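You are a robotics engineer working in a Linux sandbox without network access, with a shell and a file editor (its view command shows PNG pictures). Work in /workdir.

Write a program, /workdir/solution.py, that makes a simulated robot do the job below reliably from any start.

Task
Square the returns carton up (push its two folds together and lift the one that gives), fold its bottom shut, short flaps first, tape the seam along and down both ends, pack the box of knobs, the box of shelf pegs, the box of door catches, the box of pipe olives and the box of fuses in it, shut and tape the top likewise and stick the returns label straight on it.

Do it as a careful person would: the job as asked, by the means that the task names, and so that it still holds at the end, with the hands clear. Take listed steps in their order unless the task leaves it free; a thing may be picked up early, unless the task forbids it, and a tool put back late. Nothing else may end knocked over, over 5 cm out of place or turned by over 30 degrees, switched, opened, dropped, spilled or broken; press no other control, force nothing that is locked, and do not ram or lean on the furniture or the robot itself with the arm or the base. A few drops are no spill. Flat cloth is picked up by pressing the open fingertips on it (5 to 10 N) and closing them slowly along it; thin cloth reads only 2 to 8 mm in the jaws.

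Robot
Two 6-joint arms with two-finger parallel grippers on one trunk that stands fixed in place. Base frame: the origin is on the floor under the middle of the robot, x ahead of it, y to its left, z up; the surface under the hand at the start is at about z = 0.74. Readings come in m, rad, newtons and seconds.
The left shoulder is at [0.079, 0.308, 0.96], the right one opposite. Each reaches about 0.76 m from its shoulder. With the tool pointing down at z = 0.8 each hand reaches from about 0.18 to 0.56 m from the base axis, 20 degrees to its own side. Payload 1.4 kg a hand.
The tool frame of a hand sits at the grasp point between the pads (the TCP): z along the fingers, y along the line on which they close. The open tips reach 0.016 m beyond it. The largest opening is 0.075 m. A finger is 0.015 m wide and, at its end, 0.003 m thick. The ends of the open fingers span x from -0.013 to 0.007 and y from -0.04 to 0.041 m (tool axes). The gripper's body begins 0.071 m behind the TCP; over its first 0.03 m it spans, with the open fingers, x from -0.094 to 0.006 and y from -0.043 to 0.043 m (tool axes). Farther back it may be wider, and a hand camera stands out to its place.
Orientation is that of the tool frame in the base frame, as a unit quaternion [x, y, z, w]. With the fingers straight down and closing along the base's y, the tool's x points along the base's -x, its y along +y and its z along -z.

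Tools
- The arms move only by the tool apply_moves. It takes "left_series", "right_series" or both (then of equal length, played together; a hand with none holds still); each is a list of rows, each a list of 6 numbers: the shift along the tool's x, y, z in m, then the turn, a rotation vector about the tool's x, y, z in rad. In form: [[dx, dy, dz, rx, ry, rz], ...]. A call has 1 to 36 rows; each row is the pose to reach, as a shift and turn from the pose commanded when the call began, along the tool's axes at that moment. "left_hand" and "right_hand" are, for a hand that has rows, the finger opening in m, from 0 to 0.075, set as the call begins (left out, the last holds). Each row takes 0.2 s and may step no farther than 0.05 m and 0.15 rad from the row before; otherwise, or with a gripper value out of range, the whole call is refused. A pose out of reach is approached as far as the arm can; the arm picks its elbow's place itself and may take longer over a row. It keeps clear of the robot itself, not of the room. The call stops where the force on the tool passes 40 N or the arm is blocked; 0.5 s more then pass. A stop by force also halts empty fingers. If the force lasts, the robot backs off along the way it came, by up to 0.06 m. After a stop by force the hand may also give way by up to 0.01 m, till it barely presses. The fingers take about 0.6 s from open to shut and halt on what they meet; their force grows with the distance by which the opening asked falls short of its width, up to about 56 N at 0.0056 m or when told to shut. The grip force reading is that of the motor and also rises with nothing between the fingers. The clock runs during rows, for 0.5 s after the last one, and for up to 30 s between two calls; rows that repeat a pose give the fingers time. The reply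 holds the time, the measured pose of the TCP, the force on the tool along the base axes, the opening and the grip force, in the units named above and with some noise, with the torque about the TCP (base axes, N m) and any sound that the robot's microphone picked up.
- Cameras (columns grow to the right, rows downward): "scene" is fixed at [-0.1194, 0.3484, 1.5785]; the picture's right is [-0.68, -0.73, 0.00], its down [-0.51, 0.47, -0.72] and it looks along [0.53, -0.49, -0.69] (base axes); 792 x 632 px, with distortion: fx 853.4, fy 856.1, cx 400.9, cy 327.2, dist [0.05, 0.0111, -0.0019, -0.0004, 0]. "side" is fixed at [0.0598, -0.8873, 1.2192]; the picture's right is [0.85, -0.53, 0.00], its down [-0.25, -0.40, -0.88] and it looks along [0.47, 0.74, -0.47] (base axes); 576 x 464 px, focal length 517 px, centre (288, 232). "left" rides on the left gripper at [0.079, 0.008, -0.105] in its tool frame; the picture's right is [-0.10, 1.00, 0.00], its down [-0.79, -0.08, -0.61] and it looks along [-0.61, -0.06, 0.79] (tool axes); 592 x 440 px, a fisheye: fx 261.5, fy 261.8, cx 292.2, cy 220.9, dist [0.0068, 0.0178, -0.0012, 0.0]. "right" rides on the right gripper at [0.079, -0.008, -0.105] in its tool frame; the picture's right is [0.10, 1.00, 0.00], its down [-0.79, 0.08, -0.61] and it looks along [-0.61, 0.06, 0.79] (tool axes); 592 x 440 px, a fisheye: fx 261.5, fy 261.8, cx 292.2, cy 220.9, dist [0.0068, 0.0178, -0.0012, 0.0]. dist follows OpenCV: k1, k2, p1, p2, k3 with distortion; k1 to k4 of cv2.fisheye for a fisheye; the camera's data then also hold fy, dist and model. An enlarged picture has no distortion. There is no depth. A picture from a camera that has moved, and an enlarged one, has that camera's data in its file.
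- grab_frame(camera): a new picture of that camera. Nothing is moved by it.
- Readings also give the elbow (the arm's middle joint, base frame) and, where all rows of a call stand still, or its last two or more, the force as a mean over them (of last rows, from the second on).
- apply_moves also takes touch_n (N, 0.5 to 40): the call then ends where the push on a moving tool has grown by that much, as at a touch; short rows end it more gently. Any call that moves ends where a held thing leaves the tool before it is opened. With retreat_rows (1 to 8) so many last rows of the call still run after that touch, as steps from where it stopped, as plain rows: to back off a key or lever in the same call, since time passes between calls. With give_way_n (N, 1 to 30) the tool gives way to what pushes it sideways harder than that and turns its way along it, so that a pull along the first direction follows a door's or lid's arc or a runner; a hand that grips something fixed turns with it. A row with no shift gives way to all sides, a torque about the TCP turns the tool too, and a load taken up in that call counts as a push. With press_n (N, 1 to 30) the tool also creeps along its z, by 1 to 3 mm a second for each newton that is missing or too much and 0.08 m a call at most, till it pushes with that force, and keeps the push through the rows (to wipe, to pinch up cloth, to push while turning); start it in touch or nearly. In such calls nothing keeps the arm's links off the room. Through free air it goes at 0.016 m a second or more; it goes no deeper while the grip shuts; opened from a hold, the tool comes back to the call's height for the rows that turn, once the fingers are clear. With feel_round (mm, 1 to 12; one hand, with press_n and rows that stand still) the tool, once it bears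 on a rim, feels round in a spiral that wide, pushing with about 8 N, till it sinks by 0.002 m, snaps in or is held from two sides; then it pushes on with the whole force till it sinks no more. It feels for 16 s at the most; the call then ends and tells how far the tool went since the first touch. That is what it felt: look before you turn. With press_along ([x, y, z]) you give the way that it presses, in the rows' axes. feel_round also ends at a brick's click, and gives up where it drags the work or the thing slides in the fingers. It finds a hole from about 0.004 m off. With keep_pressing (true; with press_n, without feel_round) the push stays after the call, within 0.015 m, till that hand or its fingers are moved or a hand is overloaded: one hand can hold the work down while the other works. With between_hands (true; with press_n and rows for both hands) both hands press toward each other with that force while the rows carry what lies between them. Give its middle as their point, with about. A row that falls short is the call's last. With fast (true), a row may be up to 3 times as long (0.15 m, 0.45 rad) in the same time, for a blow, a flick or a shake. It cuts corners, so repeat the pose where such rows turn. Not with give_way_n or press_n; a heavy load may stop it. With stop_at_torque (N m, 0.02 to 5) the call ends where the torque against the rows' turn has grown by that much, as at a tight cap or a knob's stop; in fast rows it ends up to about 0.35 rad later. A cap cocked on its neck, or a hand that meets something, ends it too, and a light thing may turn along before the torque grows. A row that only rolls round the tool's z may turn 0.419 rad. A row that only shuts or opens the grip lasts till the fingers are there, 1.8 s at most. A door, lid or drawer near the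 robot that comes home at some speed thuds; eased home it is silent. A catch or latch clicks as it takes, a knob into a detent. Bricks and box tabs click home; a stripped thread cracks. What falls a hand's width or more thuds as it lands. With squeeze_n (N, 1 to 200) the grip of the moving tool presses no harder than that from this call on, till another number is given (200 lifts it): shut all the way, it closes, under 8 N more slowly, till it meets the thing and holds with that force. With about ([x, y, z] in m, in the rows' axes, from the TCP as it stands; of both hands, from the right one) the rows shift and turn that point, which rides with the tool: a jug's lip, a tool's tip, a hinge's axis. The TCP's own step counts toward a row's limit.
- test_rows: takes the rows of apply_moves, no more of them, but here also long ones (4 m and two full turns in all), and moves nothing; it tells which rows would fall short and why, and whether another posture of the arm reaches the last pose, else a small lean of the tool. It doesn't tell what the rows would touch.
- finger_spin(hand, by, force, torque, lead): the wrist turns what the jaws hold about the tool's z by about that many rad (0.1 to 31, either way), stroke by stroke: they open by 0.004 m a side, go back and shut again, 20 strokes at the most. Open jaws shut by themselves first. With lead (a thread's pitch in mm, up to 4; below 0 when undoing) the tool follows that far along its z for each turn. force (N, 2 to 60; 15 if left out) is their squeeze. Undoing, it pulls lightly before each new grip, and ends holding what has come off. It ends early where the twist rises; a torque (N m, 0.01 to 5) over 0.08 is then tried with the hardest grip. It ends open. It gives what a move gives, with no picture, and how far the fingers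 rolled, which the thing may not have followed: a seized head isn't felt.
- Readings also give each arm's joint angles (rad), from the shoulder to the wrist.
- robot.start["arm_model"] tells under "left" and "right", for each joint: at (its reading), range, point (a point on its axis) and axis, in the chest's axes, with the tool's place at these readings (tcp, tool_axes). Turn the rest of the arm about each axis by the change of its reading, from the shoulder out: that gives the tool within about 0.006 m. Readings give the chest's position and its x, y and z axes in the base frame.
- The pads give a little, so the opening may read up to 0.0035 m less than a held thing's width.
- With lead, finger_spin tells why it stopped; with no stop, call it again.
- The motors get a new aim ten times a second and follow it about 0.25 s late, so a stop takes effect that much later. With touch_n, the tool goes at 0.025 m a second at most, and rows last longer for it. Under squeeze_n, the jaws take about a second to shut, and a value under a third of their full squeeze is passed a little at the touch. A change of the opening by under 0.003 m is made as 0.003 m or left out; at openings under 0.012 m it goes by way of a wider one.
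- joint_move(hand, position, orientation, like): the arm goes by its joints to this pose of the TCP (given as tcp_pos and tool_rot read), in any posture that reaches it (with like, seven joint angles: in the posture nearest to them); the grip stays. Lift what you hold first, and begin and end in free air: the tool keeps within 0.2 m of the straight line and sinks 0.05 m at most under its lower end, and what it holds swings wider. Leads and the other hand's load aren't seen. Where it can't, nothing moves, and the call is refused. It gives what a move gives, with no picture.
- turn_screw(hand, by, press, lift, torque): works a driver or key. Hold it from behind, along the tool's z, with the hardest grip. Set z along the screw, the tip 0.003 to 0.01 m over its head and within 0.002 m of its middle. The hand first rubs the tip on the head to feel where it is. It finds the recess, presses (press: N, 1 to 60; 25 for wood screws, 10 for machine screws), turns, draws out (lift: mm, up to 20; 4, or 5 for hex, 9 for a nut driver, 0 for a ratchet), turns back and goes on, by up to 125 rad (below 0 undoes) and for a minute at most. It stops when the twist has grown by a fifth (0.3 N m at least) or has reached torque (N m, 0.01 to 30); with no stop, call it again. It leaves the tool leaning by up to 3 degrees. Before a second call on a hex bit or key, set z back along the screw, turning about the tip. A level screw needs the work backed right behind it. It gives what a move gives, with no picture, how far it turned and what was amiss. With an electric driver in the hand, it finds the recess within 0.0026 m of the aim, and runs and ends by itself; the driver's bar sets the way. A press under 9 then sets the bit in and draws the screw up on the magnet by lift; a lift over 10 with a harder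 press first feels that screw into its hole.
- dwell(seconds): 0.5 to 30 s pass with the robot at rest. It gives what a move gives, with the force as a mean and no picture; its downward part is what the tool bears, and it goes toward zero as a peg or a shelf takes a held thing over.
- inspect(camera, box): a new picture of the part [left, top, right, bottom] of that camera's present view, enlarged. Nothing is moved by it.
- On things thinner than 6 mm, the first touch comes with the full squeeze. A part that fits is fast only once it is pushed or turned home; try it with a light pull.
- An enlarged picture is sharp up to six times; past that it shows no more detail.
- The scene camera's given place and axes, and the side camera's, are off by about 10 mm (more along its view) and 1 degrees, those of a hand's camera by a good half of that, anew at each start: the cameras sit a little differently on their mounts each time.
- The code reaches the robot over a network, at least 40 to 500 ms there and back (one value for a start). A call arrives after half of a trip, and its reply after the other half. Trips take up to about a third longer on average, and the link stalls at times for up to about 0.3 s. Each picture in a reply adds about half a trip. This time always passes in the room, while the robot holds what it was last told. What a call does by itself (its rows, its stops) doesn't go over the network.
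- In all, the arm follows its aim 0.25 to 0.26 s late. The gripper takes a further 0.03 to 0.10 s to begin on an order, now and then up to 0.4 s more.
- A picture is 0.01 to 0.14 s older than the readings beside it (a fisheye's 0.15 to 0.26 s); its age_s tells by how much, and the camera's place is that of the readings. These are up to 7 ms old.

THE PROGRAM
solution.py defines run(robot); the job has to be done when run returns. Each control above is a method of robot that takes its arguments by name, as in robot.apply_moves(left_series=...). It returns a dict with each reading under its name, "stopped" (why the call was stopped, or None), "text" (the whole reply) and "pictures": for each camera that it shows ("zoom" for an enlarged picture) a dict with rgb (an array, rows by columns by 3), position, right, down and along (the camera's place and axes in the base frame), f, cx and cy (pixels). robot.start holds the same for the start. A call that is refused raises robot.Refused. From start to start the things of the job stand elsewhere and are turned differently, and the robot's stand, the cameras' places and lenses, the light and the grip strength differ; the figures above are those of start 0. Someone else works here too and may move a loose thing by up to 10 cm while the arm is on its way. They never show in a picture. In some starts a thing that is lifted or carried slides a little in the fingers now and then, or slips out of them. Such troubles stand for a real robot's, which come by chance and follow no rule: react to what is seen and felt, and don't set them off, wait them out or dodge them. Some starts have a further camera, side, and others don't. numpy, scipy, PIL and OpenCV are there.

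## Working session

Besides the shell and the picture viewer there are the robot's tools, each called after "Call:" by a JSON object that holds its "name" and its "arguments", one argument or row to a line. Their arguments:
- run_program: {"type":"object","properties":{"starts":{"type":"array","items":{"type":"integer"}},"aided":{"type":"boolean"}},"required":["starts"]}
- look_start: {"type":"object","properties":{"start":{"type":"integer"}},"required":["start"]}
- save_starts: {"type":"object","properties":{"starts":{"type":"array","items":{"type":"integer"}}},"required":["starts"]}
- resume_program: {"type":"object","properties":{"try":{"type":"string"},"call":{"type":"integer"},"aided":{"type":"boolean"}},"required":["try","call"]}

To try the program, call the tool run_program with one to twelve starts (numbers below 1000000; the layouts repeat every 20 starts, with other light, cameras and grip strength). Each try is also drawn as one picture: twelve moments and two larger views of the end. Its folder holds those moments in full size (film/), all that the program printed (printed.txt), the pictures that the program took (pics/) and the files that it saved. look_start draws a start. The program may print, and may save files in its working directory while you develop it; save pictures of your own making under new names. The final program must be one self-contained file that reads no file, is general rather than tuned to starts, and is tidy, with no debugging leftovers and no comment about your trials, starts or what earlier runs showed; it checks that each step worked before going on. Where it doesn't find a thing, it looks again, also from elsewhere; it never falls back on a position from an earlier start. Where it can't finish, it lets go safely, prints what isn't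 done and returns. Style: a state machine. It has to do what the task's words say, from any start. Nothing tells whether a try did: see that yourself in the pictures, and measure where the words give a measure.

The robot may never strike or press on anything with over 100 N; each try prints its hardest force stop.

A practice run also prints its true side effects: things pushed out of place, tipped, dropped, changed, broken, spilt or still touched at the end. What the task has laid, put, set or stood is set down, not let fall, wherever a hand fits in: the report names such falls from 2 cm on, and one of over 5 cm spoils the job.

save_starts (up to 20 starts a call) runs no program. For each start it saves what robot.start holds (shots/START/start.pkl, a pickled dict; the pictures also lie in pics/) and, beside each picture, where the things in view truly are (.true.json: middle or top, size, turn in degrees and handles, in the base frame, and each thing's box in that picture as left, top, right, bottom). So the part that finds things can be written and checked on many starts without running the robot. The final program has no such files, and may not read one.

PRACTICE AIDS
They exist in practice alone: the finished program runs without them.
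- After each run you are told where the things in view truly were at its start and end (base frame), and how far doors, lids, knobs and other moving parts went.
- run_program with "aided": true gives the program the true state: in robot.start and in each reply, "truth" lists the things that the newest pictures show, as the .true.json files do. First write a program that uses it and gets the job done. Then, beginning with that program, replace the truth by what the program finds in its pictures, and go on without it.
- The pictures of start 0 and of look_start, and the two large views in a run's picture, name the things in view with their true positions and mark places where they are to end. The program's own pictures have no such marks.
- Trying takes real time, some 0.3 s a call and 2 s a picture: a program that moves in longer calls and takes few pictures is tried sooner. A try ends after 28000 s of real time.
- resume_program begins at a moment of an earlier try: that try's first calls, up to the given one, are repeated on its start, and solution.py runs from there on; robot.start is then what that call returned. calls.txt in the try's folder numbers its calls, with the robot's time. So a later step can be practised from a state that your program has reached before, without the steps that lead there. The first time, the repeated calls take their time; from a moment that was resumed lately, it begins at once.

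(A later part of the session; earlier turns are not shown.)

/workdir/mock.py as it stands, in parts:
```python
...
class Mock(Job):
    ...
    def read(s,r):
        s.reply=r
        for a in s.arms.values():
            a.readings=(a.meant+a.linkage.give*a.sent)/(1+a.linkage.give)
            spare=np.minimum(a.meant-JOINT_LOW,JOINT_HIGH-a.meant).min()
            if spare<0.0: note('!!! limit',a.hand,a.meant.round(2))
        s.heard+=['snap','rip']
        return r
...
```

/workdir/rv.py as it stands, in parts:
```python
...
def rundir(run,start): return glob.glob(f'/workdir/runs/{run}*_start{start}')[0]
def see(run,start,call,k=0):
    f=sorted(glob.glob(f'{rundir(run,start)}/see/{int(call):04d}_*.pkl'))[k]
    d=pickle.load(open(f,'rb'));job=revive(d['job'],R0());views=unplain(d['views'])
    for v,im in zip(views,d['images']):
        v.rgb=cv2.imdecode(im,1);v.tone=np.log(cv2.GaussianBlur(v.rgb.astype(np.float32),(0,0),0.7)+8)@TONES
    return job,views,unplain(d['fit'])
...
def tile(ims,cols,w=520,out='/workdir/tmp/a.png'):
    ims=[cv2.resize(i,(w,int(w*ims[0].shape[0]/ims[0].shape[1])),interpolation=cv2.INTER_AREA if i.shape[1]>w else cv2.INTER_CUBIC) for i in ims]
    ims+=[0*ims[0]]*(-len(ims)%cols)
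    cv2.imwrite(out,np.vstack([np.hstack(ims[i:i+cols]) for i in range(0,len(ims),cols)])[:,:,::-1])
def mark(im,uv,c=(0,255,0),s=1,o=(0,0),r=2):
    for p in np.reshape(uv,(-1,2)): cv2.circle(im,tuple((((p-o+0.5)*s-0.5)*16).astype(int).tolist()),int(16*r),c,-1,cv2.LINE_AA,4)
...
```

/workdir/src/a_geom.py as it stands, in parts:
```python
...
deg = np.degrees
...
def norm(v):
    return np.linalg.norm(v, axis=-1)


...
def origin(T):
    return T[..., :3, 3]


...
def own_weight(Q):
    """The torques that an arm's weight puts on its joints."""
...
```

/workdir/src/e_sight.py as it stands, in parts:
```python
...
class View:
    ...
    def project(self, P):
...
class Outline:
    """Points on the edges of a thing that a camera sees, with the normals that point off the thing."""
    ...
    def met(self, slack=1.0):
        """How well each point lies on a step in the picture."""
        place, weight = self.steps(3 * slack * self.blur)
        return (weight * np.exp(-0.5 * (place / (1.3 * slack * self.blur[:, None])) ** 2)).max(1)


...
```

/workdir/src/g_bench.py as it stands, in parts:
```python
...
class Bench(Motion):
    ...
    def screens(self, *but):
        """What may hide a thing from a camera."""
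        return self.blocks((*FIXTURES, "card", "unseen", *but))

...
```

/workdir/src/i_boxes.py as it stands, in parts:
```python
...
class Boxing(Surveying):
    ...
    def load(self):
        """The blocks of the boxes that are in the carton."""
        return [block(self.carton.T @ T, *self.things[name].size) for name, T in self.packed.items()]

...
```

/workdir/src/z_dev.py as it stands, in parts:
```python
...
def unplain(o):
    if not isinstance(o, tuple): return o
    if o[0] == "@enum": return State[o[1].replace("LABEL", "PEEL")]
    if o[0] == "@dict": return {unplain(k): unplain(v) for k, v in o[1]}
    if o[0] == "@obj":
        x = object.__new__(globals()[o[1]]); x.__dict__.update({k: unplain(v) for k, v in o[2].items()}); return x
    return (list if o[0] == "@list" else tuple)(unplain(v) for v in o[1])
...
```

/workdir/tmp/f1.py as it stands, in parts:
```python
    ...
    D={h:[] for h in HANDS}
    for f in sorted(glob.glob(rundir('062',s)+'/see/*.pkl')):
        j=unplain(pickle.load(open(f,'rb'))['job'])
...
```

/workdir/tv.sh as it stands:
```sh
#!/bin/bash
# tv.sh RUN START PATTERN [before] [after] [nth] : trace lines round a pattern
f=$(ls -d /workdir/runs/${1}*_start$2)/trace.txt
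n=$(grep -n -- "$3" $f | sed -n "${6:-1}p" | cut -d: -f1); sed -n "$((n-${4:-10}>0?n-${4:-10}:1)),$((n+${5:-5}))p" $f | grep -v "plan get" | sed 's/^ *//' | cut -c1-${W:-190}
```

```bash
cd /workdir && cat > tmp/f2.py <<'EOF'
from rv import *
import matplotlib; matplotlib.use('Agg')
import matplotlib.pyplot as plt
EOF
./py tmp/f2.py 2>&1 | tail -1; cat > tmp/f2.py <<'EOF'
from rv import *
ims=[]
for s,h in ((112,'right'),(106,'right'),(125,'left'),(134,'right')):
    D=[]
    for f in sorted(glob.glob(rundir('062',s)+'/see/*.pkl')):
        a=unplain(pickle.load(open(f,'rb'))['job']).arms[h]
        if a.weight==0 and not a.wrench.any(): D.append(np.r_[a.sent-a.readings,a.trend,a.readings])
    A=np.unique(np.array(D).round(3),axis=0);lag,tr,Q=A[:,:6]*1000,A[:,6:12],A[:,12:];W=own_weight(Q)
    for k,x in ((1,W[:,1]/14),(2,W[:,2]/7),(2,Q[:,2]/3.1)):
        im=np.full((240,400,3),255,np.uint8);cv2.line(im,(0,120),(400,120),(0,0,0))
        for y in (-40,-20,20,40): cv2.line(im,(0,120-2*y),(400,120-2*y),(200,200,200))
        for u,v,t in zip(x,lag[:,k],tr[:,k]): cv2.circle(im,(int(40+340*u),int(np.clip(120-2*v,3,237))),3,(255,0,0) if t>.9 else (0,0,255) if t<-.9 else (0,160,0),-1)
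        cv2.putText(im,f'{s} {h} j{k}',(5,15),0,.5,(0,0,0));cv2.rectangle(im,(0,0),(399,239),(0,0,0));ims.append(im)
tile(ims,3,400)
EOF
./py tmp/f2.py
```

```text
ModuleNotFoundError: No module named 'matplotlib'
```

View /workdir/tmp/a.png

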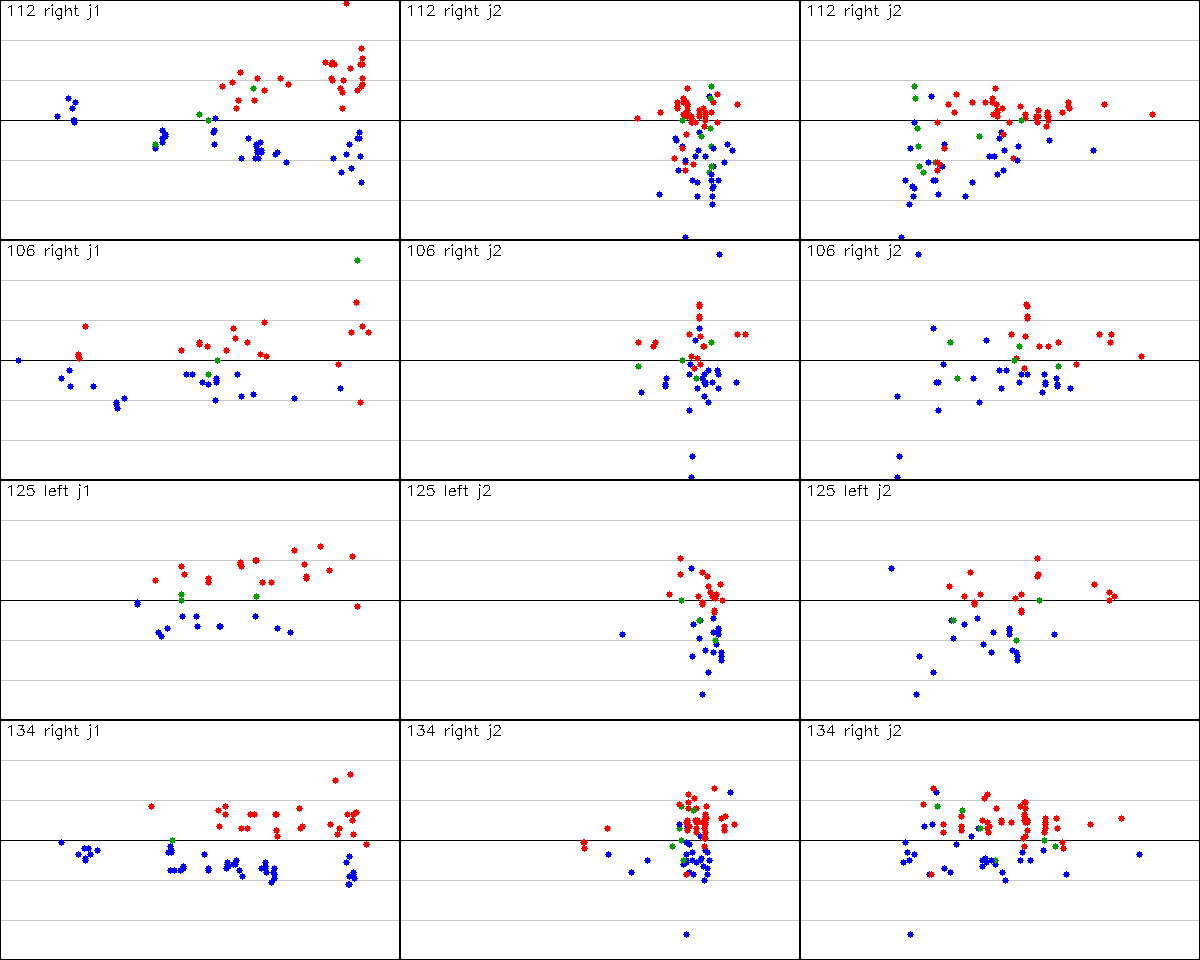

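```bash
cd /workdir && S='s/share \([0-9.]*\).* p \[\(.*\)\] wall.*yaw \(.*\) up/\1 [\2] yaw \3/'; W=170 ./tv.sh 062 134 "TROUBLE CLEAR" 30 0 1 | sed "$S" | head -22; echo; W=170 ./tv.sh 062 112 "TROUBLE CLEAR" 22 0 1 | sed "$S" | grep -v "^\["; echo; W=170 ./tv.sh 062 112 "TROUBLE PACK" 24 0 2 | sed "$S" | grep -v "^\["; ls runs/062_start112/see/*.jpg | grep -i "find" | xargs -n1 basename | tr '\n' ' ';  ls runs/062_start134/see/*.jpg | grep -i "fuses" | xargs -n1 basename | tr '\n' ' '
```

```text
see find fuses [85] sc+si+le+ri share 0.47 m 0.64 n 60 0.21/0.91 p [0.492 0.23  0.775] yaw 156.0 TRUE [0.504, 0.222, 0.754] 150.0 0
[86] t=114.2 l p=[408,329,1000] e=[-2,-1,-1] a=0 F=[-1,-1,0] w=71
see find fuses [90] sc+si+le+ri share 0.31 m 0.54 n 59 0.03/0.77 p [0.49  0.228 0.772] yaw 157.7 TRUE [0.504, 0.222, 0.754] 150.0 0
shuttle door catches by left lean 0 skew 0 to [0.395 0.22  0.757] 0.0
[91] t=121.7 r p=[476,-372,919] e=[-1,-4,-1] a=1 F=[-2,0,-2] w=75
[92] t=124.3 l p=[406,149,843] e=[0,0,1] a=0 F=[-2,1,-1] w=65
see confirm door catches [95] sc+si+le share 0.86 m 0.95 n 44 0.86 p [0.404 0.148 0.757] yaw 52.0 TRUE [0.405, 0.15, 0.757] -128.0 0
[96] t=125.7 l p=[404,149,813] e=[0,2,1] a=0 F=[0,1,0] w=65
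[97] t=126.9 l p=[405,148,772] e=[1,0,0] a=0 F=[0,0,1] w=65
[98] t=129.9 l p=[404,149,769] e=[0,1,-3] a=0 F=[2,0,2] w=39/13
[99] t=131.4 l p=[405,148,821] e=[1,0,-1] a=0 F=[2,0,-2] w=39/14
[100] t=133.6 l p=[392,223,820] e=[-3,3,-2] a=1 F=[0,-1,-1] w=39/13
[101] t=134.8 l p=[396,222,780] e=[1,2,0] a=0 F=[0,0,0] w=39/13
[102] t=135.7 l p=[396,222,770] e=[1,2,1] a=0 F=[0,-1,0] w=39/13
[103] t=136.9 l p=[395,222,769] e=[0,2,0] a=0 F=[0,1,0] w=66
[104] t=138.5 l p=[393,221,840] e=[-2,1,-2] a=1 F=[1,0,-1] w=66
see confirm door catches [107] sc+si+le share 0.98 m 1.03 n 44 0.98 p [0.395 0.222 0.757] yaw -0.0 TRUE [0.396, 0.222, 0.757] -180.0 0
shuttle fuses by left lean 44 skew 0 to [ 0.355 -0.28   0.772] 120.0
[108] t=143.1 l p=[464,237,861] e=[-2,-1,-2] a=1 F=[3,0,0] w=55
see confirm fuses [111] sc+si+le share 0.41 m 0.51 n 39 0.41 p [0.489 0.228 0.772] yaw 156.3 TRUE [0.504, 0.222, 0.754] 150.0 0
see find fuses: nothing
[116] t=151.2 l p=[464,280,885] e=[-1,-1,0] a=0 F=[-1,-1,0] w=55

see confirm knobs [57] sc+ri share 0.12 m 0.43 n 50 0.12 p [0.47  0.123 0.758] yaw -149.0 TRUE [0.47, 0.123, 0.758] -149.0 0
see find knobs: nothing
see find knobs: nothing
see find knobs: nothing
see find knobs: nothing
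see find knobs: nothing
!!! TROUBLE CLEAR the knobs can't be found

see confirm pipe olives [691] sc+le share 0.72 m 0.86 n 36 0.72 p [0.354 0.062 0.756] yaw 91.0 TRUE [0.356, 0.063, 0.756] -89.0 0
packing pipe olives 0.118 (30, np.float64(0.007406627987133039))
see confirm pipe olives [696] sc+ri share 0.14 m 0.45 n 36 0.14 p [0.353 0.062 0.756] yaw 90.7 TRUE [0.356, 0.063, 0.756] -89.0 0
see find pipe olives: nothing
see find pipe olives: nothing
see find pipe olives: nothing
see find pipe olives: nothing
see find pipe olives [716] sc+le+ri share 0.29 m 0.55 n 55 0.11/0.63 p [0.353 0.062 0.756] yaw 90.4 TRUE [0.356, 0.063, 0.756] -89.0 0
!!! TROUBLE PACK the pipe olives can't be found
0034_039_find_tape_gun.jpg 0037_041_find_knobs.jpg 0040_043_find_pipe_olives.jpg 0140_065_find_fuses.jpg 0144_067_find_fuses.jpg 0415_139_find_tape_gun.jpg 0419_141_find_tape_gun.jpg 0582_186_find_knobs.jpg 0586_188_find_knobs.jpg 0716_220_find_pipe_olives.jpg 0031_040_locate_fuses.jpg 0058_047_confirm_fuses.jpg 0076_049_confirm_fuses.jpg 0080_051_find_fuses.jpg 0085_053_find_fuses.jpg 0090_055_find_fuses.jpg 0111_061_confirm_fuses.jpg 0120_063_find_fuses.jpg 0125_065_find_fuses.jpg 0636_182_confirm_fuses.jpg 0656_186_confirm_fuses.jpg 0660_188_find_fuses.jpg 0672_192_confirm_fuses.jpg 0693_196_packed_fuses.jpg 
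```

```bash
cd /workdir && cat src/e_sight.py src/f_eyes.py
```

```text
# ----------------------------------------------------------------------------
# Pictures, and the outlines of things in them.
# ----------------------------------------------------------------------------
TONES = np.array([[1 / 3, 1, 0.5], [1 / 3, -1, 0.5], [1 / 3, 0, -1]], np.float32)
EDGES = [(a, b, sa, sb) for a, b in ((0, 1), (1, 2), (0, 2)) for sa in (-1, 1) for sb in (-1, 1)]


def screened(eye, P, blocks, slack=0.003):
    """Which points lie behind one of some blocks, as seen from an eye or from one eye each."""
    far = norm(P - eye)
    out = np.zeros(far.shape, bool)
    for T, half in blocks:
        start, way = (eye - origin(T)) @ T[:3, :3], unit(P - eye) @ T[:3, :3] + 1e-12
        a, b = (-half - start) / way, (half - start) / way
        enter, leave = np.minimum(a, b).max(-1), np.maximum(a, b).min(-1)
        out |= (enter + 2e-4 < leave) & (enter > 0) & (enter < far - slack)
    return out


def behind(eye, P, middles, radii):
    """Which points lie behind one of some balls, as an eye sees them."""
    to = middles - eye
    ahead = to @ unit(P - eye).T
    return ((ahead > 0) & (ahead < norm(P - eye)) & (ahead ** 2 > (dot(to, to) - radii ** 2)[..., None])).any(-2)


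class View:
    """A picture and its camera. Its tones are brightness, redness and yellowness, as logarithms; the last two
    give a colour's hue and strength."""

    def __init__(self, picture, camera):
        self.camera = camera
        R = np.column_stack([picture[key] for key in ("right", "down", "along")])
        self.T = self.given = pose(picture["position"], Rotation.from_matrix(R).as_matrix())
        self.f = vec(picture["f"], picture.get("fy", picture["f"]))
        self.centre = vec(picture["cx"], picture["cy"])
        self.fisheye = picture.get("model") == "fisheye"
        self.dist = np.array(picture.get("dist", np.zeros(5)), float)
        self.size = vec(*picture["rgb"].shape[1::-1])
        self.tone = np.log(cv2.GaussianBlur(picture["rgb"].astype(np.float32), (0, 0), 0.7) + 8) @ TONES
        self.screen = NO_BALLS
        self.rgb = picture["rgb"]  # DEV

    def project(self, P):
        x, y, z = np.moveaxis((P - origin(self.T)) @ self.T[:3, :3], -1, 0)
        k = self.dist
        if self.fisheye:
            r = np.hypot(x, y) + 1e-12
            t = np.arctan2(r, z)
            s = t * (1 + t * t * (k[0] + t * t * (k[1] + t * t * (k[2] + t * t * k[3])))) / r
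            a, b = x * s, y * s
        else:
            a, b = x / np.maximum(z, 1e-3), y / np.maximum(z, 1e-3)
            r2 = np.minimum(a * a + b * b, 1.5)
            s = 1 + r2 * (k[0] + r2 * (k[1] + r2 * k[4]))
            a, b = a * s + 2 * k[2] * a * b + k[3] * (r2 + 2 * a * a), b * s + k[2] * (r2 + 2 * b * b) + 2 * k[3] * a * b
        return np.stack([a, b], -1) * self.f + self.centre

    def inside(self, uv, margin=3):
        ok = (uv > margin).all(-1) & (uv < self.size - 1 - margin).all(-1)
        if self.fisheye:
            ok &= norm(uv - self.centre) < self.size[0] / 2 - 8 - margin
        return ok

    def read(self, uv):
        """The tones at some places."""
        flat = np.ascontiguousarray(uv.reshape(-1, 2), np.float32)
        rows = np.resize(flat, (len(flat) // 1000 + 1, 1000, 2))
        out = cv2.remap(self.tone, rows, None, cv2.INTER_LINEAR, borderMode=cv2.BORDER_REPLICATE)
        return out.reshape(-1, 3)[:len(flat)].reshape(*uv.shape[:-1], 3)

    def hidden(self, P, blocks=()):
        """Which points lie behind the robot or behind one of some blocks."""
        return behind(origin(self.T), P, self.screen[:, :3], self.screen[:, 3]) | screened(origin(self.T), P, blocks)

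    def sample(self, P, blocks=()):
        """The tones at some points, and which of those are in sight."""
        uv = self.project(P)
        return self.read(uv), self.inside(uv) & ~self.hidden(P.reshape(-1, 3), blocks).reshape(P.shape[:-1])

    def ridges(self, reach):
        """For eight directions, how much more of an edge lies within some pixels of each place than is usual there."""
        smooth = cv2.GaussianBlur(self.tone, (0, 0), 1.0)
        gx, gy = (cv2.Sobel(smooth, cv2.CV_32F, k, 1 - k) / 8 for k in (1, 0))
        xx, xy, yy = (cv2.GaussianBlur(dot(a, b), (0, 0), 1.5) for a, b in ((gx, gx), (gx, gy), (gy, gy)))
        out = []
        for angle in np.arange(8) * math.pi / 4:
            across = np.maximum(0, (xx - yy) * math.cos(angle) + 2 * xy * math.sin(angle) - 0.6 * (xx + yy))
            near = cv2.dilate(across / (0.4 * (xx + yy) + 1e-4), np.ones((2 * reach + 1,) * 2))
            out.append(near - cv2.blur(near, (8 * reach + 1,) * 2))
        return np.array(out)


def rim(half, eye, step):
    """Points of a drum's rim on the end that faces an eye, with the ways along the rim and into the drum."""
    out = heading(np.linspace(0, 2 * math.pi, max(12, int(6.3 * half[0] / step)), endpoint=False))
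    return out * half[0] + Z * half[2] * np.sign(eye[2]), np.cross(Z, out), -out


def contour(half, eye, step, seamless):
    """Points of a block's outline as an eye sees it, with the ways along the outline and into the block."""
    found = []
    for a, b, sa, sb in EDGES:
        c = 3 - a - b
        n = int(2 * half[c] / step + 0.3)
        if (sa * eye[a] > half[a]) != (sb * eye[b] > half[b]) and half[c] > 0.004 \
                and not seamless[2 * a + (sa > 0)] and not seamless[2 * b + (sb > 0)]:
            edge = np.zeros((3, n, 3))
            edge[0, :, a], edge[0, :, b], edge[1, :, c] = sa * half[a], sb * half[b], 1
            edge[2] = -edge[0] / math.hypot(half[a], half[b])
            edge[0, :, c] = ((np.arange(n) + 0.5) * 2 / max(n, 1) - 1) * half[c]
            found.append(edge)
    return np.concatenate(found + [np.zeros((3, 0, 3))], 1)


class Outline:
    """Points on the edges of a thing that a camera sees, with the normals that point off the thing."""

    def __init__(self, view, thing, others=(), spacing=9):
        blocks, seamless, found = thing.blocks(), thing.seamless(), []
        for i, (T, half) in enumerate(blocks):
            eye = (origin(view.T) - origin(T)) @ T[:3, :3]
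            step = min(max(0.004, spacing * norm(eye) / min(view.f[0], 1000)), half.max() / 3)
            found.append(rim(half, eye, step) if i in thing.round else contour(half, eye, step, seamless[i]))
        part = np.concatenate([np.full(len(edges[0]), i) for i, edges in enumerate(found)])
        local, ahead, inward = (np.concatenate(v) for v in zip(*found))
        T = np.array([T for T, _ in blocks])[part]
        P = at(T, local)
        uv = view.project(P)
        normal = unit(view.project(P + 1e-3 * along(T, ahead)) - uv)[:, ::-1] * (1, -1)
        normal = times(-np.sign(dot(view.project(P + 1e-3 * along(T, inward)) - uv, normal) + 1e-12), normal)
        solid = [b for i, b in enumerate(blocks) if i not in thing.round]
        keep = view.inside(uv) & ~view.hidden(P, [*solid, *others])
        self.view, self.thing = view, thing
        self.part, self.local, self.P, self.uv, self.normal = (v[keep] for v in (part, local, P, uv, normal))
        self.scale = view.f[0] / norm(self.P - origin(view.T))
        self.blur = np.hypot(0.6, 0.0008 * self.scale)

    def slopes(self, changes):
        """How many pixels each point moves off the thing as the camera is nudged, and as the thing's parts change."""
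        g = columns(*(dot(self.view.project(self.P + 1e-5 * e) - self.uv, self.normal) / 1e-5 for e in (X, Y, Z)))
        camera = -np.hstack([g, np.cross(self.P - origin(self.view.T), g)])
        return camera, dot(at(changes[:, self.part], self.local), g).T

    def steps(self, reach):
        """For each point, the likeliest steps in the picture across its edge: how far off they lie and their weights."""
        pitch = np.maximum(0.7, 0.0005 * self.scale)
        n = int(np.clip(np.max(reach / pitch, initial=0), 6, 90)) + 6
        across = np.arange(-n, n + 1) * pitch[:, None]
        line = self.uv[:, None] + across[..., None] * self.normal[:, None]
        tangent = self.normal[:, ::-1] * (1, -1) * pitch[:, None]
        tones = np.mean([self.view.read(line + k * tangent[:, None]) for k in (-5, -2.5, 0, 2.5, 5)], 0)
        slope = norm(ndimage.gaussian_filter1d(tones, 1.1, axis=1, order=1) * (1, 1.5, 1.5))
        low, mid, high = slope[:, 5:-7], slope[:, 6:-6], slope[:, 7:-5]
        place = across[:, 6:-6] + pitch[:, None] * np.clip((high - low) / (2 * (2 * mid - low - high) + 1e-9), -0.5, 0.5)
        beside = ndimage.uniform_filter1d(tones, 3, axis=1)
        weight = (mid > low) & (mid >= high) & self.view.inside(line[:, 6:-6])
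        weight = weight * mid ** 2 / (mid ** 2 + 0.014 ** 2)
        weight = weight * self.thing.likeness(beside[:, 2:-10], beside[:, 10:-2], self.part[:, None])
        best = np.argsort(-weight, axis=1)[:, :6]
        return np.take_along_axis(place, best, 1), np.take_along_axis(weight, best, 1)

    def tones(self):
        """For each point, the tones on the way from it to the thing's middle, and the one just outside it."""
        inward = self.view.project(origin(self.thing.T)) - self.uv
        inner = self.view.read(self.uv[:, None] + inward[:, None] * vec(0.12, 0.25, 0.45, 0.7)[:, None])
        return inner, self.view.read(self.uv + times(2 + 0.003 * self.scale, self.normal))

    def met(self, slack=1.0):
        """How well each point lies on a step in the picture."""
        place, weight = self.steps(3 * slack * self.blur)
        return (weight * np.exp(-0.5 * (place / (1.3 * slack * self.blur[:, None])) ** 2)).max(1)


def evidence(met):
    """How much some points of an outline speak for it (above zero) or against it."""
    return float(np.log((met + 0.1) / 0.35).sum())


def consensus(J, place, weight, blur, mean, cov, starts):
    """The change that brings most points of an outline onto steps in the pictures, from several first guesses.
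    Also gives what the pictures tell of that change, as an information matrix."""
    values, vectors = np.linalg.eigh(cov)
    root = (vectors * np.sqrt(np.maximum(values, 0)))[:, values > 1e-12]
    A, base = J @ root, J @ mean
    n = root.shape[1]
    z = np.random.default_rng(0).normal(size=(starts, n)) * np.linspace(0.3, 1.5, starts)[:, None]
    z[0] = np.linalg.lstsq(root, -mean, rcond=None)[0]
    spread = norm(A) * (0.5 if starts > 1 else 0)
    pairs = (A[:, :, None] * A[:, None, :]).reshape(len(A), n * n)
    for width in (1, 0.7, 0.5, 0.35, 0.25, 0.17, 0.1, 0.05, 0, 0, 0, 0):
        sigma = np.hypot(1.3 * blur, width * spread)
        off = (place - (z @ A.T + base)[..., None]) / sigma[:, None]
        met = weight * np.exp(-0.5 * np.minimum(off * off, 50))
        share = met / (met.sum(2, keepdims=True) + 0.08)
        trust = 0.25 * share.sum(2) / sigma ** 2
        aim = dot(share, place) / (share.sum(2) + 1e-9) - base
        z = np.linalg.solve((trust @ pairs).reshape(-1, n, n) + np.eye(n), ((trust * aim) @ A)[..., None])[..., 0]
        if width == 0.17 and starts > 24:
            z = z[np.argsort(0.5 * dot(z, z) - 0.25 * np.log(1 + met.max(2) / 0.08).sum(1))[:starts // 2]]
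    k = int(np.argmax(0.25 * np.log(1 + met.max(2) / 0.08).sum(1) - 0.5 * dot(z, z)))
    return mean + root @ z[k], (J.T * trust[k]) @ J


class Fit:
    """A thing fitted to its outlines in some views. The covariance is that of six nudges for each view's camera
    and then of the thing's own changes."""

    def __init__(self, views, thing, cov, others=(), starts=(40, 8, 1), first=None):
        cameras, n = [view.T for view in views], 6 * len(views)
        self.change = np.zeros(len(cov)) if first is None else np.concatenate([np.zeros(n), first])
        for count, share in zip(starts + (0,), (1, 0.4, 0.1, 0)[-len(starts) - 1:]):
            self.thing = thing.moved(self.change[n:])
            for i, view in enumerate(views):
                view.T = nudged(cameras[i], self.change[6 * i:])
            outlines = [Outline(view, self.thing, others) for view in views]
            if not count:
                break
            parts = np.array([[T for T, _ in thing.moved(self.change[n:] + 1e-5 * e).blocks()]
                              for e in np.eye(len(cov) - n + 1, len(cov) - n)])
            rows = []
            for i, outline in enumerate(outlines):
                J = np.zeros((len(outline.uv), len(cov)))
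                J[:, 6 * i:6 * i + 6], J[:, n:] = outline.slopes((parts[:-1] - parts[-1]) / 1e-5)
                rows.append((J, *outline.steps(3 * share * np.sqrt(dot(J @ cov, J))), outline.blur))
            step, self.information = consensus(*map(np.concatenate, zip(*rows)), -self.change, cov, count)
            self.change = self.change + step
        self.met = [outline.met() for outline in outlines]
        self.part = np.concatenate([outline.part for outline in outlines])
        self.count = len(self.part)
        self.share = float((np.concatenate(self.met) > 0.3).sum() / max(self.count, 1))
        self.outlines = outlines
        self.merit = thing.merit(self) if self.count >= 12 else 0.0
        self.evidence = evidence(np.concatenate(self.met))
        self.cameras = [view.T for view in views]
        for view, T in zip(views, cameras):
            view.T = T


def search(views, thing, reach, turns, count=5):
    """The likeliest few places for a thing within some reach of where it is, turned about the vertical."""
    line = np.arange(-reach, reach + 1e-6, 0.01)
    shifts = np.hstack([*choices(line, line), np.zeros((len(line) ** 2, 1))])
    score = np.zeros((len(turns), len(shifts)))
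    for view in views:
        ridges = view.ridges(int(np.clip(0.008 * view.f[0] / norm(origin(view.T) - origin(thing.T)), 3, 12)))
        screen, view.screen = view.screen, NO_BALLS
        for k, turn in enumerate(turns):
            outline = Outline(view, thing.placed(nudged(thing.T, vec(0, 0, 0, 0, 0, turn))), spacing=24)
            uv = view.project(outline.P + shifts[:, None])
            way = np.round(yaw_of(outline.normal) * 8 / math.pi).astype(int) % 8
            u, v = np.moveaxis(np.clip(uv, 0, view.size - 1).astype(int), -1, 0)
            score[k] += (ridges[way, v, u] * view.inside(uv)).sum(1)
        view.screen = screen
    cube = score.reshape(len(turns), len(line), len(line))
    peaks = np.flatnonzero(cube == ndimage.maximum_filter(cube, 3))
    best = zip(*np.unravel_index(peaks[np.argsort(-score.flat[peaks])[:count]], score.shape))
    return [thing.placed(nudged(thing.T, np.append(shifts[i], (0, 0, turns[k])))) for k, i in best]


# ----------------------------------------------------------------------------
# Knowing where things are. One Kalman filter holds the errors of both arms and of the fixed cameras,
# and the carton, which is what they are measured by.
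# ----------------------------------------------------------------------------
SPAN = {"left": slice(0, 19), "right": slice(19, 38), "scene": slice(38, 44), "side": slice(44, 50)}
CARTON = slice(50, 65)
ARM_USUAL = np.append(np.zeros(17), (0.08, 0.15))
ARM_DOUBT = np.concatenate([[0.025, 0.025, 0.012], [0.015] * 2, rad([1, 1, 1, 4, 2, 4]), [0.006] * 3, [0.01] * 3, [0.035, 0.06]])
CAMERA_DOUBT = vec(0.012, 0.012, 0.012, 0.015, 0.015, 0.015)
HAND_PLAY = vec(0.0015, 0.0015, 0.0015, 0.004, 0.004, 0.004)


def arm_covariance(hand):
    """An arm's errors turn its tool by some degrees, but where it works they shift it by only some millimetres."""
    Q = AS_READ[hand].inverse(pose((0.36, 0.3 * SIDE[hand], 0.88), aimed(0, 0)))[0]
    H = columns(*(origin(Linkage(hand, 1e-5 * e).forward(Q) - AS_READ[hand].forward(Q)) / 1e-5 for e in np.eye(19)))
    cov = np.diag(ARM_DOUBT ** 2)
    return cov - cov @ H.T @ np.linalg.solve(H @ cov @ H.T + 0.005 ** 2 * np.eye(3), H @ cov)


def doubt(shift, turn, height=0.001, tilt=0.004):
    """How far off a pose may be."""
    return vec(shift, shift, height, tilt, tilt, turn)


def carton_doubt(shift, turn, shear=0.02, flaps=None, **more):
    """How far off the carton may be; flaps tells it for some of those at its upper end."""
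    return np.concatenate([doubt(shift, turn, **more), [shear], [(flaps or {}).get(side, 0.03) for side in range(4)], [0.02] * 4])


def nudge_between(A, B):
    return np.concatenate([origin(B) - origin(A), rotvec(B[..., :3, :3] @ np.swapaxes(A[..., :3, :3], -1, -2))], -1)


def ground(x_range, y_range, z, step):
    """A level grid of points."""
    xs, ys = (np.arange(low, high + 1e-6, step) for low, high in (x_range, y_range))
    return vec(xs[:, None], ys, z)


def mosaic(views, P, colour, blocks=()):
    """How much of a colour the views see at each of some points, and how many views see it."""
    total, count = np.zeros((2, *P.shape[:-1]))
    for view in views:
        tones, seen = view.sample(P, blocks)
        total, count = total + colour(tones) * seen, count + seen
    return total / (count + 0.2), count


class Eyes:
    def __init__(self, motion):
        self.motion, self.arms = motion, motion.arms
        self.errors = np.concatenate([ARM_USUAL, ARM_USUAL, np.zeros(12)])
        self.correct_arms()
        self.cov = block_diag(*map(arm_covariance, HANDS), *[np.diag(CAMERA_DOUBT ** 2)] * 2, np.zeros((15, 15)))
        self.carton = None
        pictures = motion.robot.start["pictures"]
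        self.fixed = {name: self.view(pictures[name], name) for name in ("scene", "side") if name in pictures}
        if self.fixed.get("side") and getattr(motion.robot, "no_side", False): del self.fixed["side"]  # DEV

    def take(self, camera, P=None):
        """A new view; with some points, an enlarged one that holds them."""
        if P is None:
            reply = self.motion.robot.grab_frame(camera=camera)
        else:
            whole = self.aligned(self.fixed[camera])
            uv = whole.project(P)
            middle = np.clip((uv.min(0) + uv.max(0)) / 2, 0, whole.size)
            half = whole.size * np.clip((np.ptp(uv, axis=0) / whole.size).max() / 2 + 0.06, 0.1, 0.5)
            middle = np.clip(middle, half, whole.size - half)
            reply = self.motion.robot.inspect(camera=camera, box=[int(v) for v in (*middle - half, *middle + half)])
        self.truth = {t["name"]: t for t in reply.get("truth", [])}  # DEV
        return self.view(next(iter(reply["pictures"].values())), camera)

    def view(self, picture, camera):
        view = View(picture, camera)
        view.arms = {hand: (arm.joints, arm.width, arm.held) for hand, arm in self.arms.items()}
        if camera in HANDS:
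            view.mounted = inv(self.arms[camera].reported) @ view.given
        view.call = self.motion.calls()  # DEV
        return self.aligned(view)

    @staticmethod
    def camera(view, errors):
        if view.camera in HANDS:
            return Linkage(view.camera, errors).camera(view.arms[view.camera][0], view.mounted)
        return nudged(view.given, errors)

    def aligned(self, view):
        """The view with its camera, and the robot in it, where they are now thought to have been."""
        view.T = self.camera(view, self.errors[SPAN[view.camera]])
        balls = {hand: np.column_stack(self.arms[hand].linkage.balls(*state)) for hand, state in view.arms.items()}
        view.screen = np.vstack([np.delete(b, CAMERA, 0) if hand == view.camera else b for hand, b in balls.items()])
        return view

    def expect(self, carton, sigma):
        """Says where the carton should be now, and how far off that may be."""
        self.carton = carton
        self.cov[CARTON], self.cov[:, CARTON] = 0, 0
        self.cov[CARTON, CARTON] = np.diag(sigma ** 2)
        self.motion.room["carton"] = carton.blocks()

    def loosen(self, sigma):
        self.cov[CARTON, CARTON] += np.diag(sigma ** 2)

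    def fit(self, views, others=(), **options):
        """The carton fitted to some views, without yet being believed."""
        M = np.zeros((6 * len(views) + 15, len(self.cov)))
        M[-15:, CARTON] = np.eye(15)
        play = np.zeros(len(M))
        for i, view in enumerate(map(self.aligned, views)):
            errors = self.errors[SPAN[view.camera]]
            moved = np.array([self.camera(view, errors + 1e-5 * e) for e in np.eye(len(errors))])
            M[6 * i:6 * i + 6, SPAN[view.camera]] = nudge_between(view.T, moved).T / 1e-5
            play[6 * i:6 * i + 6] = HAND_PLAY * (1 if view.camera in HANDS else 0.15)
        cov = M @ self.cov @ M.T + np.diag(play ** 2 + 1e-11)
        fit = Fit(views, self.carton, cov, others, **options)
        fit.M, fit.cov = M, cov
        return fit

    def believe(self, fit):
        spread = self.cov @ fit.M.T
        self.errors = self.errors + (spread @ np.linalg.solve(fit.cov, fit.change))[:CARTON.start]
        told = np.linalg.solve(np.eye(len(fit.cov)) + fit.information @ fit.cov, fit.information)
        self.cov -= spread @ (told + told.T) @ spread.T / 2
        self.carton = fit.thing
        self.motion.room["carton"] = self.carton.blocks()
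        self.correct_arms()

    def correct_arms(self):
        for hand, arm in self.arms.items():
            arm.linkage = Linkage(hand, self.errors[SPAN[hand]])

    def pin(self):
        """Lets the carton's present place and heading define the frame that everything is counted in."""
        known = CARTON.start + np.array([0, 1, 5])
        self.cov -= self.cov[:, known] @ np.linalg.solve(self.cov[np.ix_(known, known)], self.cov[known])

    def gains(self, hand, Q):
        """How much a look from each of some postures would tell of an arm's errors."""
        errors = self.errors[SPAN[hand]]
        moved = np.array([Linkage(hand, errors + 1e-5 * e).camera(Q) for e in np.eye(len(errors))])
        M = np.moveaxis(nudge_between(Linkage(hand, errors).camera(Q), moved) / 1e-5 / (2 * HAND_PLAY), 0, -1)
        return np.linalg.slogdet(np.eye(6) + M @ self.cov[SPAN[hand], SPAN[hand]] @ np.swapaxes(M, 1, 2))[1]

    def refine(self, thing, views, sigma, others=(), **options):
        """A thing other than the carton, fitted to the views that show it best."""
        P = corners(thing.blocks())
        worth = np.array([view.sample(P, others)[1].mean() ** 3 * math.sqrt(view.f[0]) / norm(origin(view.T) - P.mean(0))
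                          for view in views])
        views = [views[i] for i in np.argsort(-worth)[:3] if worth[i] >= 0.4 * worth.max()]
        play = [HAND_PLAY * (0.4 if view.camera in HANDS else 1) for view in views]
        return Fit(views, thing, np.diag(np.concatenate([*play, sigma]) ** 2), others, **options)

    def candidates(self, thing, views, x_range, y_range, others):
        """Fits of a thing where its colour shows within some bounds, at its height and turned any way."""
        step, z = 0.005, origin(thing.T)[2]
        P = ground(x_range, y_range, z, step)
        shown = mosaic(views, P, thing.colour, others)[0]
        blobs = ndimage.gaussian_filter(shown, 0.018 / step) - ndimage.gaussian_filter(shown, 0.06 / step)
        peaks = np.flatnonzero((blobs == ndimage.maximum_filter(blobs, 13)) & (blobs > max(0.01, 0.3 * blobs.max())))
        centred = thing.placed(pose(-thing.heart))
        body = np.concatenate([at(T, np.hstack(choices(*[np.linspace(-0.9, 0.9, 6)] * 2, [0])) * half)
                               for T, half in centred.blocks()[:2]])
        line = np.arange(-8, 9) * step
        dx, dy, yaw = choices(line, line, np.arange(0, thing.period, rad(10)))
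        cells = np.moveaxis(at(lying(dx, dy, 0, yaw), body)[..., :2] / step + 50, -1, 0)
        fits = []
        for x, y, _ in P.reshape(-1, 3)[peaks[np.argsort(-blobs.flat[peaks])[:3]]]:
            patch = np.array([ground((x - 0.25, x + 0.25), (y - 0.25, y + 0.25), z + k * thing.size[2], step) for k in (-0.4, 0.4)])
            cover = ndimage.map_coordinates(mosaic(views, patch, thing.surface, others)[0].mean(0), cells, order=1).mean(1)
            for _ in range(4):
                k = int(np.argmax(cover))
                guess = thing.placed(lying(x + dx[k, 0], y + dy[k, 0], z, yaw[k, 0]) @ centred.T)
                fits.append(self.refine(guess, views, doubt(0.006, 0.12), others, starts=(16, 4)))
                cover[((np.hypot(dx - dx[k], dy - dy[k]) < 0.016) & (np.abs(wrap(yaw - yaw[k], thing.period)) < 0.4))[:, 0]] = 0
            if max(fit.merit for fit in fits) > 0.7:
                break
        return fits

    def locate(self, postures, views, x_range, y_range, others):
        """A thing found in one of its postures, or None, and how sure that is."""
        best, merit = None, 0.46
        for thing in postures:
            fits = self.candidates(thing, views, x_range, y_range, others)
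            if fits:
                guess = max(fits, key=lambda fit: (fit.merit - 0.3) * math.sqrt(fit.count)).thing
                fit = max((self.refine(guess.placed(guess.T @ pose(guess.heart, rot(Z, turn)) @ pose(-guess.heart)), views,
                                       doubt(0.004, 0.1), others, starts=(16, 1)) for turn in (0, -0.35, 0.35)),
                          key=lambda fit: fit.merit)
                if fit.merit > merit + 0.04:
                    best, merit = thing.placed(level(fit.thing.T, origin(thing.T)[2])), fit.merit
                    self.last = fit  # DEV
            if merit > 0.88:
                break
        if not best: self.last = None  # DEV
        return best, merit
```

```bash
cd /workdir && cat src/d_things.py | sed -n '/^class Thing/,/^class Carton/p;/^BOXES/,/^class Gun/p' | head -130; cat > tmp/v1.py <<'EOF'
from rv import *
ims=[]
for s,c,name in ((112,57,'knobs'),(112,696,'pipe olives'),(134,76,'fuses'),(134,111,'fuses')):
    job,views,t=see('062',s,c)
    for v in (views[0],views[-1]):
        m=v.project(origin(t.T));r=int(0.08*v.f[0]/norm(origin(t.T)-origin(v.T)));x,y=m.astype(int)
        im=cv2.getRectSubPix(v.rgb,(2*r,2*r),(float(x),float(y)));im=cv2.resize(im,(300,300),interpolation=cv2.INTER_CUBIC)
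        O=Outline(v,t,job.screens(name));mark(im,O.uv,s=150/r,o=np.array((x-r+.5,y-r+.5)),r=1.2);ims.append(im)
tile(ims,4,300)
EOF
./py tmp/v1.py
```

```text
class Thing:
    """Something made of blocks, with most of its colour round its heart. The parts named in round are drums."""
    round = ()
    heart = NOWHERE
    period = math.pi

    def __init__(self, T, size, colour):
        self.T, self.size, self.colour = T, np.asarray(size), colour

    def placed(self, T):
        thing = object.__new__(type(self))
        thing.__dict__.update(self.__dict__, T=T)
        return thing

    def moved(self, by):
        return self.placed(nudged(self.T, by))

    def postures(self):
        """The thing in each of the ways that it can lie on the table."""
        return [self]

    def blocks(self):
        return [block(self.T, *self.size)]

    def bounds(self):
        """Blocks to keep clear of; the first is the part that is gripped."""
        return self.blocks()

    def seamless(self):
        """For each block, those of its faces (-x, +x, -y, +y, -z, +z) whose edges don't show."""
        return np.zeros((len(self.blocks()), 6), bool)

    def surface(self, tones):
        """How much some tones look like the thing."""
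        return self.colour(tones)

    def likeness(self, inner, outer, part):
        """How much the tones on the two sides of a step in a picture look like those at the thing's edge."""
        return self.colour(inner) * (1 - self.colour(outer))

    def merit(self, fit):
        """How surely a fit shows the thing, from 0 to 1."""
        return fit.share


# The tape gun's frame: origin in the roller's middle, x from the handle to the roller, y toward the roll,
# z up when it lies on its side plate.
GUN_HEIGHT, ROLLER = 0.029, 0.012
GUN_MIDDLE, HANDLE, HUB = vec(-0.14, 0.045, 0), vec(-0.233, 0.0335, 0), vec(-0.106, 0.059, 0)
RED = Colour((3.2, 5.4), (20, 44), (0.7, 3))
TAPE = Colour((3.4, 5.4), (54, 74), (0.78, 3))


class Gun(Thing):
    round = (1, 2)
    heart = HUB
    period = 2 * math.pi
    weight, middle, squeeze = 4.0, GUN_MIDDLE, 200

    def __init__(self):
        super().__init__(pose((0, 0, TABLE + GUN_HEIGHT)), (0.31, 0.02, 0.058), RED)

    def blocks(self):
        return [block(self.T @ pose(HANDLE), 0.124, 0.019, 0.028),
                block(self.T @ pose(HUB), 0.073, 0.073, 0.05), block(self.T @ pose(HUB), 0.1075, 0.1075, 0.048)]

    def bounds(self):
        return [block(self.T @ pose(HANDLE), 0.124, 0.02, 0.03), block(self.T @ pose((-0.072, 0.05, 0)), 0.168, 0.124, 0.058)]

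    def balls(self):
        return np.array([(0, 0, z, 0.013) for z in (-0.016, 0.016)] + [(-0.035, 0.015, 0, 0.026)]
                        + [(*(HUB + 0.027 * heading(a)), 0.031) for a in np.arange(6) * math.pi / 3]
                        + [(x, HANDLE[1], 0, 0.018) for x in (-0.18, -0.215, -0.25, -0.282)])

    def likeness(self, inner, outer, part):
        return np.where(part == 2, TAPE(inner), RED(inner) * (1 - RED(outer)))

    def merit(self, fit):
        """The roll looks alike from all sides, so the handle has to be seen."""
        handle = np.concatenate(fit.met)[fit.part == 0] > 0.3
        return min(fit.share, 0.2 + handle.sum() / (len(handle) + 2))


class HeldGun(Gun):
    """The gun in the fingers. It is moved along its own axes, and turned about the grip."""

    def __init__(self, tool, grip):
        super().__init__()
        self.T, self.pivot = tool @ inv(grip), pose(origin(grip))

    def moved(self, by):
        return self.placed(self.T @ nudged(self.pivot, by) @ inv(self.pivot))


# The carton's frame: origin in the middle between its walls, x along the long walls, z along the tube.
# Sides 0 to 3 face +x, +y, -x and -y. Ends are 1 (toward +z) and -1. A flap's angle is 0 when it
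# stands straight and a right angle when it is shut.
LENGTH, WIDTH, BOARD = 0.24, 0.17, 0.0036
HINGE = (0.047, 0.0505)
FLAP, SLIT = 0.0862, 0.003
SHORT, LONG = (0, 2), (1, 3)
SHUT, FLAT = math.pi / 2, rad(2)
LID = HINGE[1] + BOARD / 2
CARTON_WEIGHT = 1.1
KRAFT = Colour((3.0, 5.5), (50, 74), (0.3, 1.0))


class Carton(Thing):
BOXES = {"knobs": ((0.085, 0.045, 0.036), Colour((3, 5.4), (-75, -20), (0.22, 3))),
         "shelf pegs": ((0.07, 0.045, 0.03), Colour((3, 5.4), (120, 190), (0.24, 3))),
         "door catches": ((0.09, 0.04, 0.034), Colour((3.3, 5.4), (46, 64), (0.9, 3))),
         "pipe olives": ((0.06, 0.042, 0.032), Colour((3, 5.4), (220, 255), (0.3, 3))),
         "fuses": ((0.065, 0.04, 0.028), Colour((3.3, 5.4), (75, 92), (0.9, 3)))}
PRINT = Colour((3.9, 6), (-200, 200), (-1, 0.27))
WHITE = Colour((4.7, 6), (-200, 200), (-1, 0.25))
WOOD = Colour((4.2, 5.6), (54, 80), (0.28, 0.85))


class Box(Thing):
    """One of the small boxes: coloured, with white print."""
    weight, middle, squeeze = 1.0, NOWHERE, 15

    def __init__(self, name, order=(0, 1, 2)):
        size, colour = np.take(BOXES[name][0], order), BOXES[name][1]
        super().__init__(pose((0, 0, TABLE + size[2] / 2)), size, colour)
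        self.name, self.faded = name, Colour(colour.bright, colour.hue, (0.8 * colour.strength[0], 3))

    def postures(self):
        """Flat, on a side, and on end."""
        return [Box(self.name, order) for order in ((0, 1, 2), (0, 2, 1), (1, 2, 0))]
```

View /workdir/tmp/a.png

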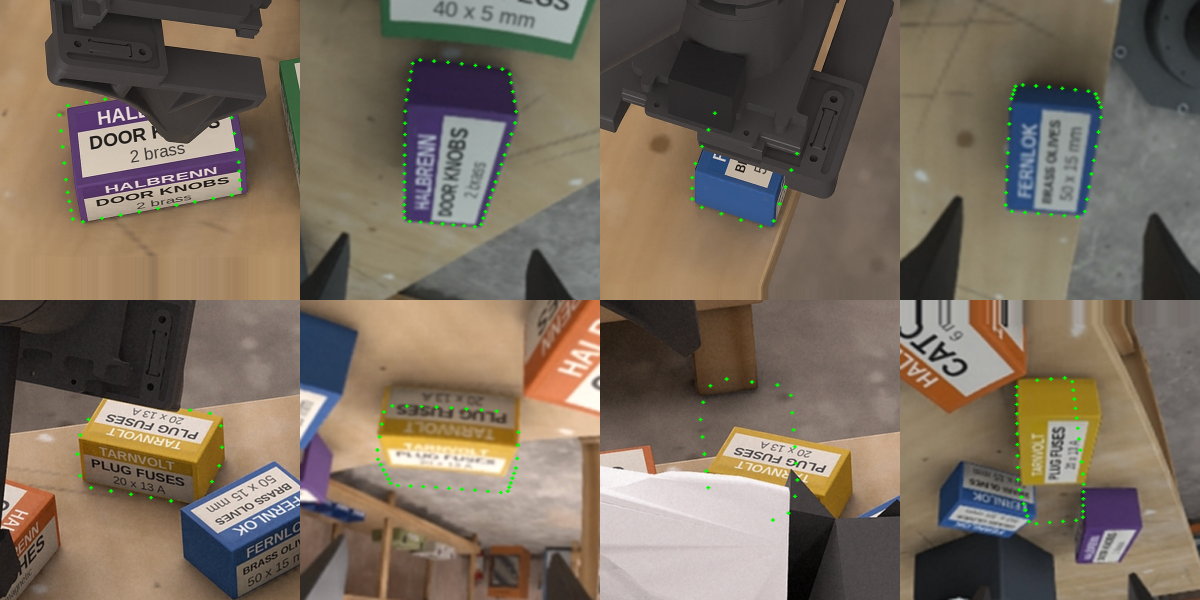

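```bash
cd /workdir && sed -n '1,/^class Thing/p' src/d_things.py | head -40; sed -n '/def postures(self):/,$p' src/d_things.py | sed -n '/Flat, on a side/,/^class Label/p'; cat > tmp/v2.py <<'EOF'
from rv import *
def hs(t): return f"b{t[0]:.1f} h{deg(np.arctan2(t[2],t[1])):.0f} s{np.hypot(t[1],t[2]):.2f}"
for s,c,name in ((112,57,'knobs'),(112,696,'pipe olives'),(134,76,'fuses')):
    job,views,t=see('062',s,c)
    for v in (views[0],views[-1]):
        O=Outline(v,t,job.screens(name));i=v.read(O.uv-4*O.normal);o=v.read(O.uv+6*O.normal)
        print(s,name,v.camera,'met',(O.met()>.3).mean().round(2),'in',[hs(x) for x in i[::7]],'out',[hs(x) for x in o[::9]])
EOF
./py tmp/v2.py
```

```text
# ----------------------------------------------------------------------------
# The things of the job. Colours are ranges of brightness, hue (degrees) and strength; see class View.
# ----------------------------------------------------------------------------
class Colour:
    def __init__(self, bright, hue, strength):
        self.bright, self.hue, self.strength = bright, hue, strength

    def __call__(self, tones):
        """How well some tones fit, from 0 to 1."""
        def within(value, low, high, soft):
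            return np.clip(np.minimum(value - low, high - value) / soft + 0.5, 0, 1)

        bright, red, yellow = np.moveaxis(tones, -1, 0)
        half = (self.hue[1] - self.hue[0]) / 2
        hue = wrap(deg(np.arctan2(yellow, red)) - self.hue[0] - half, 360)
        return (within(bright, *self.bright, 0.3) * within(hue, -half - 4, half + 4, 8)
                * within(np.hypot(red, yellow), *self.strength, 0.1))


class Thing:
        """Flat, on a side, and on end."""
        return [Box(self.name, order) for order in ((0, 1, 2), (0, 2, 1), (1, 2, 0))]

    def balls(self):
        return np.array([(k * (self.size[0] / 2 - 0.017), 0, 0, 0.024) for k in (-1, 0, 1)])

    def surface(self, tones):
        return np.maximum(self.colour(tones), 0.6 * PRINT(tones))

    def likeness(self, inner, outer, part):
        return np.maximum(self.faded(inner), 0.7 * PRINT(inner)) * (1 - self.colour(outer)) * (1 - 0.7 * PRINT(outer))

    def merit(self, fit):
        """From afar its thin coloured border hardly shows, so the colours in and round its outline count too."""
        inner, outer = (np.concatenate(tones) for tones in zip(*(outline.tones() for outline in fit.outlines)))
        both = min(1, self.faded(inner).mean() / 0.1) * min(1, PRINT(inner).mean() / 0.1)
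        return 0.7 * fit.share + 0.35 * both * (1 - 2 * self.colour(outer).mean())


class Label(Thing):
112 knobs scene met 0.39 in ['b4.8 h60 s0.43', 'b4.5 h-41 s0.53', 'b5.1 h63 s0.18', 'b4.7 h59 s0.42'] out ['b4.8 h61 s0.44', 'b4.7 h60 s0.41', 'b4.8 h62 s0.45', 'b4.5 h-44 s0.49']
112 knobs right met 0.12 in ['b3.9 h-57 s0.44', 'b3.9 h-58 s0.53', 'b4.6 h-77 s0.26', 'b4.4 h-70 s0.42', 'b4.4 h-67 s0.48', 'b4.3 h-63 s0.51', 'b4.4 h-63 s0.51', 'b3.8 h-56 s0.53'] out ['b4.6 h73 s0.22', 'b4.3 h70 s0.23', 'b4.8 h75 s0.24', 'b4.8 h70 s0.26', 'b4.9 h75 s0.24', 'b4.1 h68 s0.21']
112 pipe olives scene met 0.62 in ['b4.7 h54 s0.25', 'b4.4 h32 s0.06', 'b4.5 h-99 s0.08'] out ['b4.8 h59 s0.43', 'b4.3 h56 s0.21']
112 pipe olives right met 0.14 in ['b3.9 h-121 s0.47', 'b4.2 h-124 s0.80', 'b4.4 h-124 s0.90', 'b4.3 h-123 s0.82', 'b3.9 h-124 s0.67', 'b4.5 h-122 s0.57'] out ['b4.6 h70 s0.26', 'b4.5 h74 s0.25', 'b4.8 h171 s0.02', 'b4.1 h68 s0.27']
134 fuses scene met 0.47 in ['b4.3 h76 s1.36', 'b4.3 h63 s0.45', 'b4.9 h76 s1.00'] out ['b5.0 h59 s0.31', 'b4.5 h56 s0.39']
134 fuses right met 0.11 in ['b4.8 h62 s0.27', 'b5.1 h49 s0.14', 'b5.2 h47 s0.13', 'b4.8 h59 s0.23', 'b5.1 h68 s0.44', 'b5.2 h64 s0.27'] out ['b4.9 h59 s0.35', 'b5.0 h51 s0.17', 'b4.7 h60 s0.22', 'b5.1 h55 s0.15']
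```

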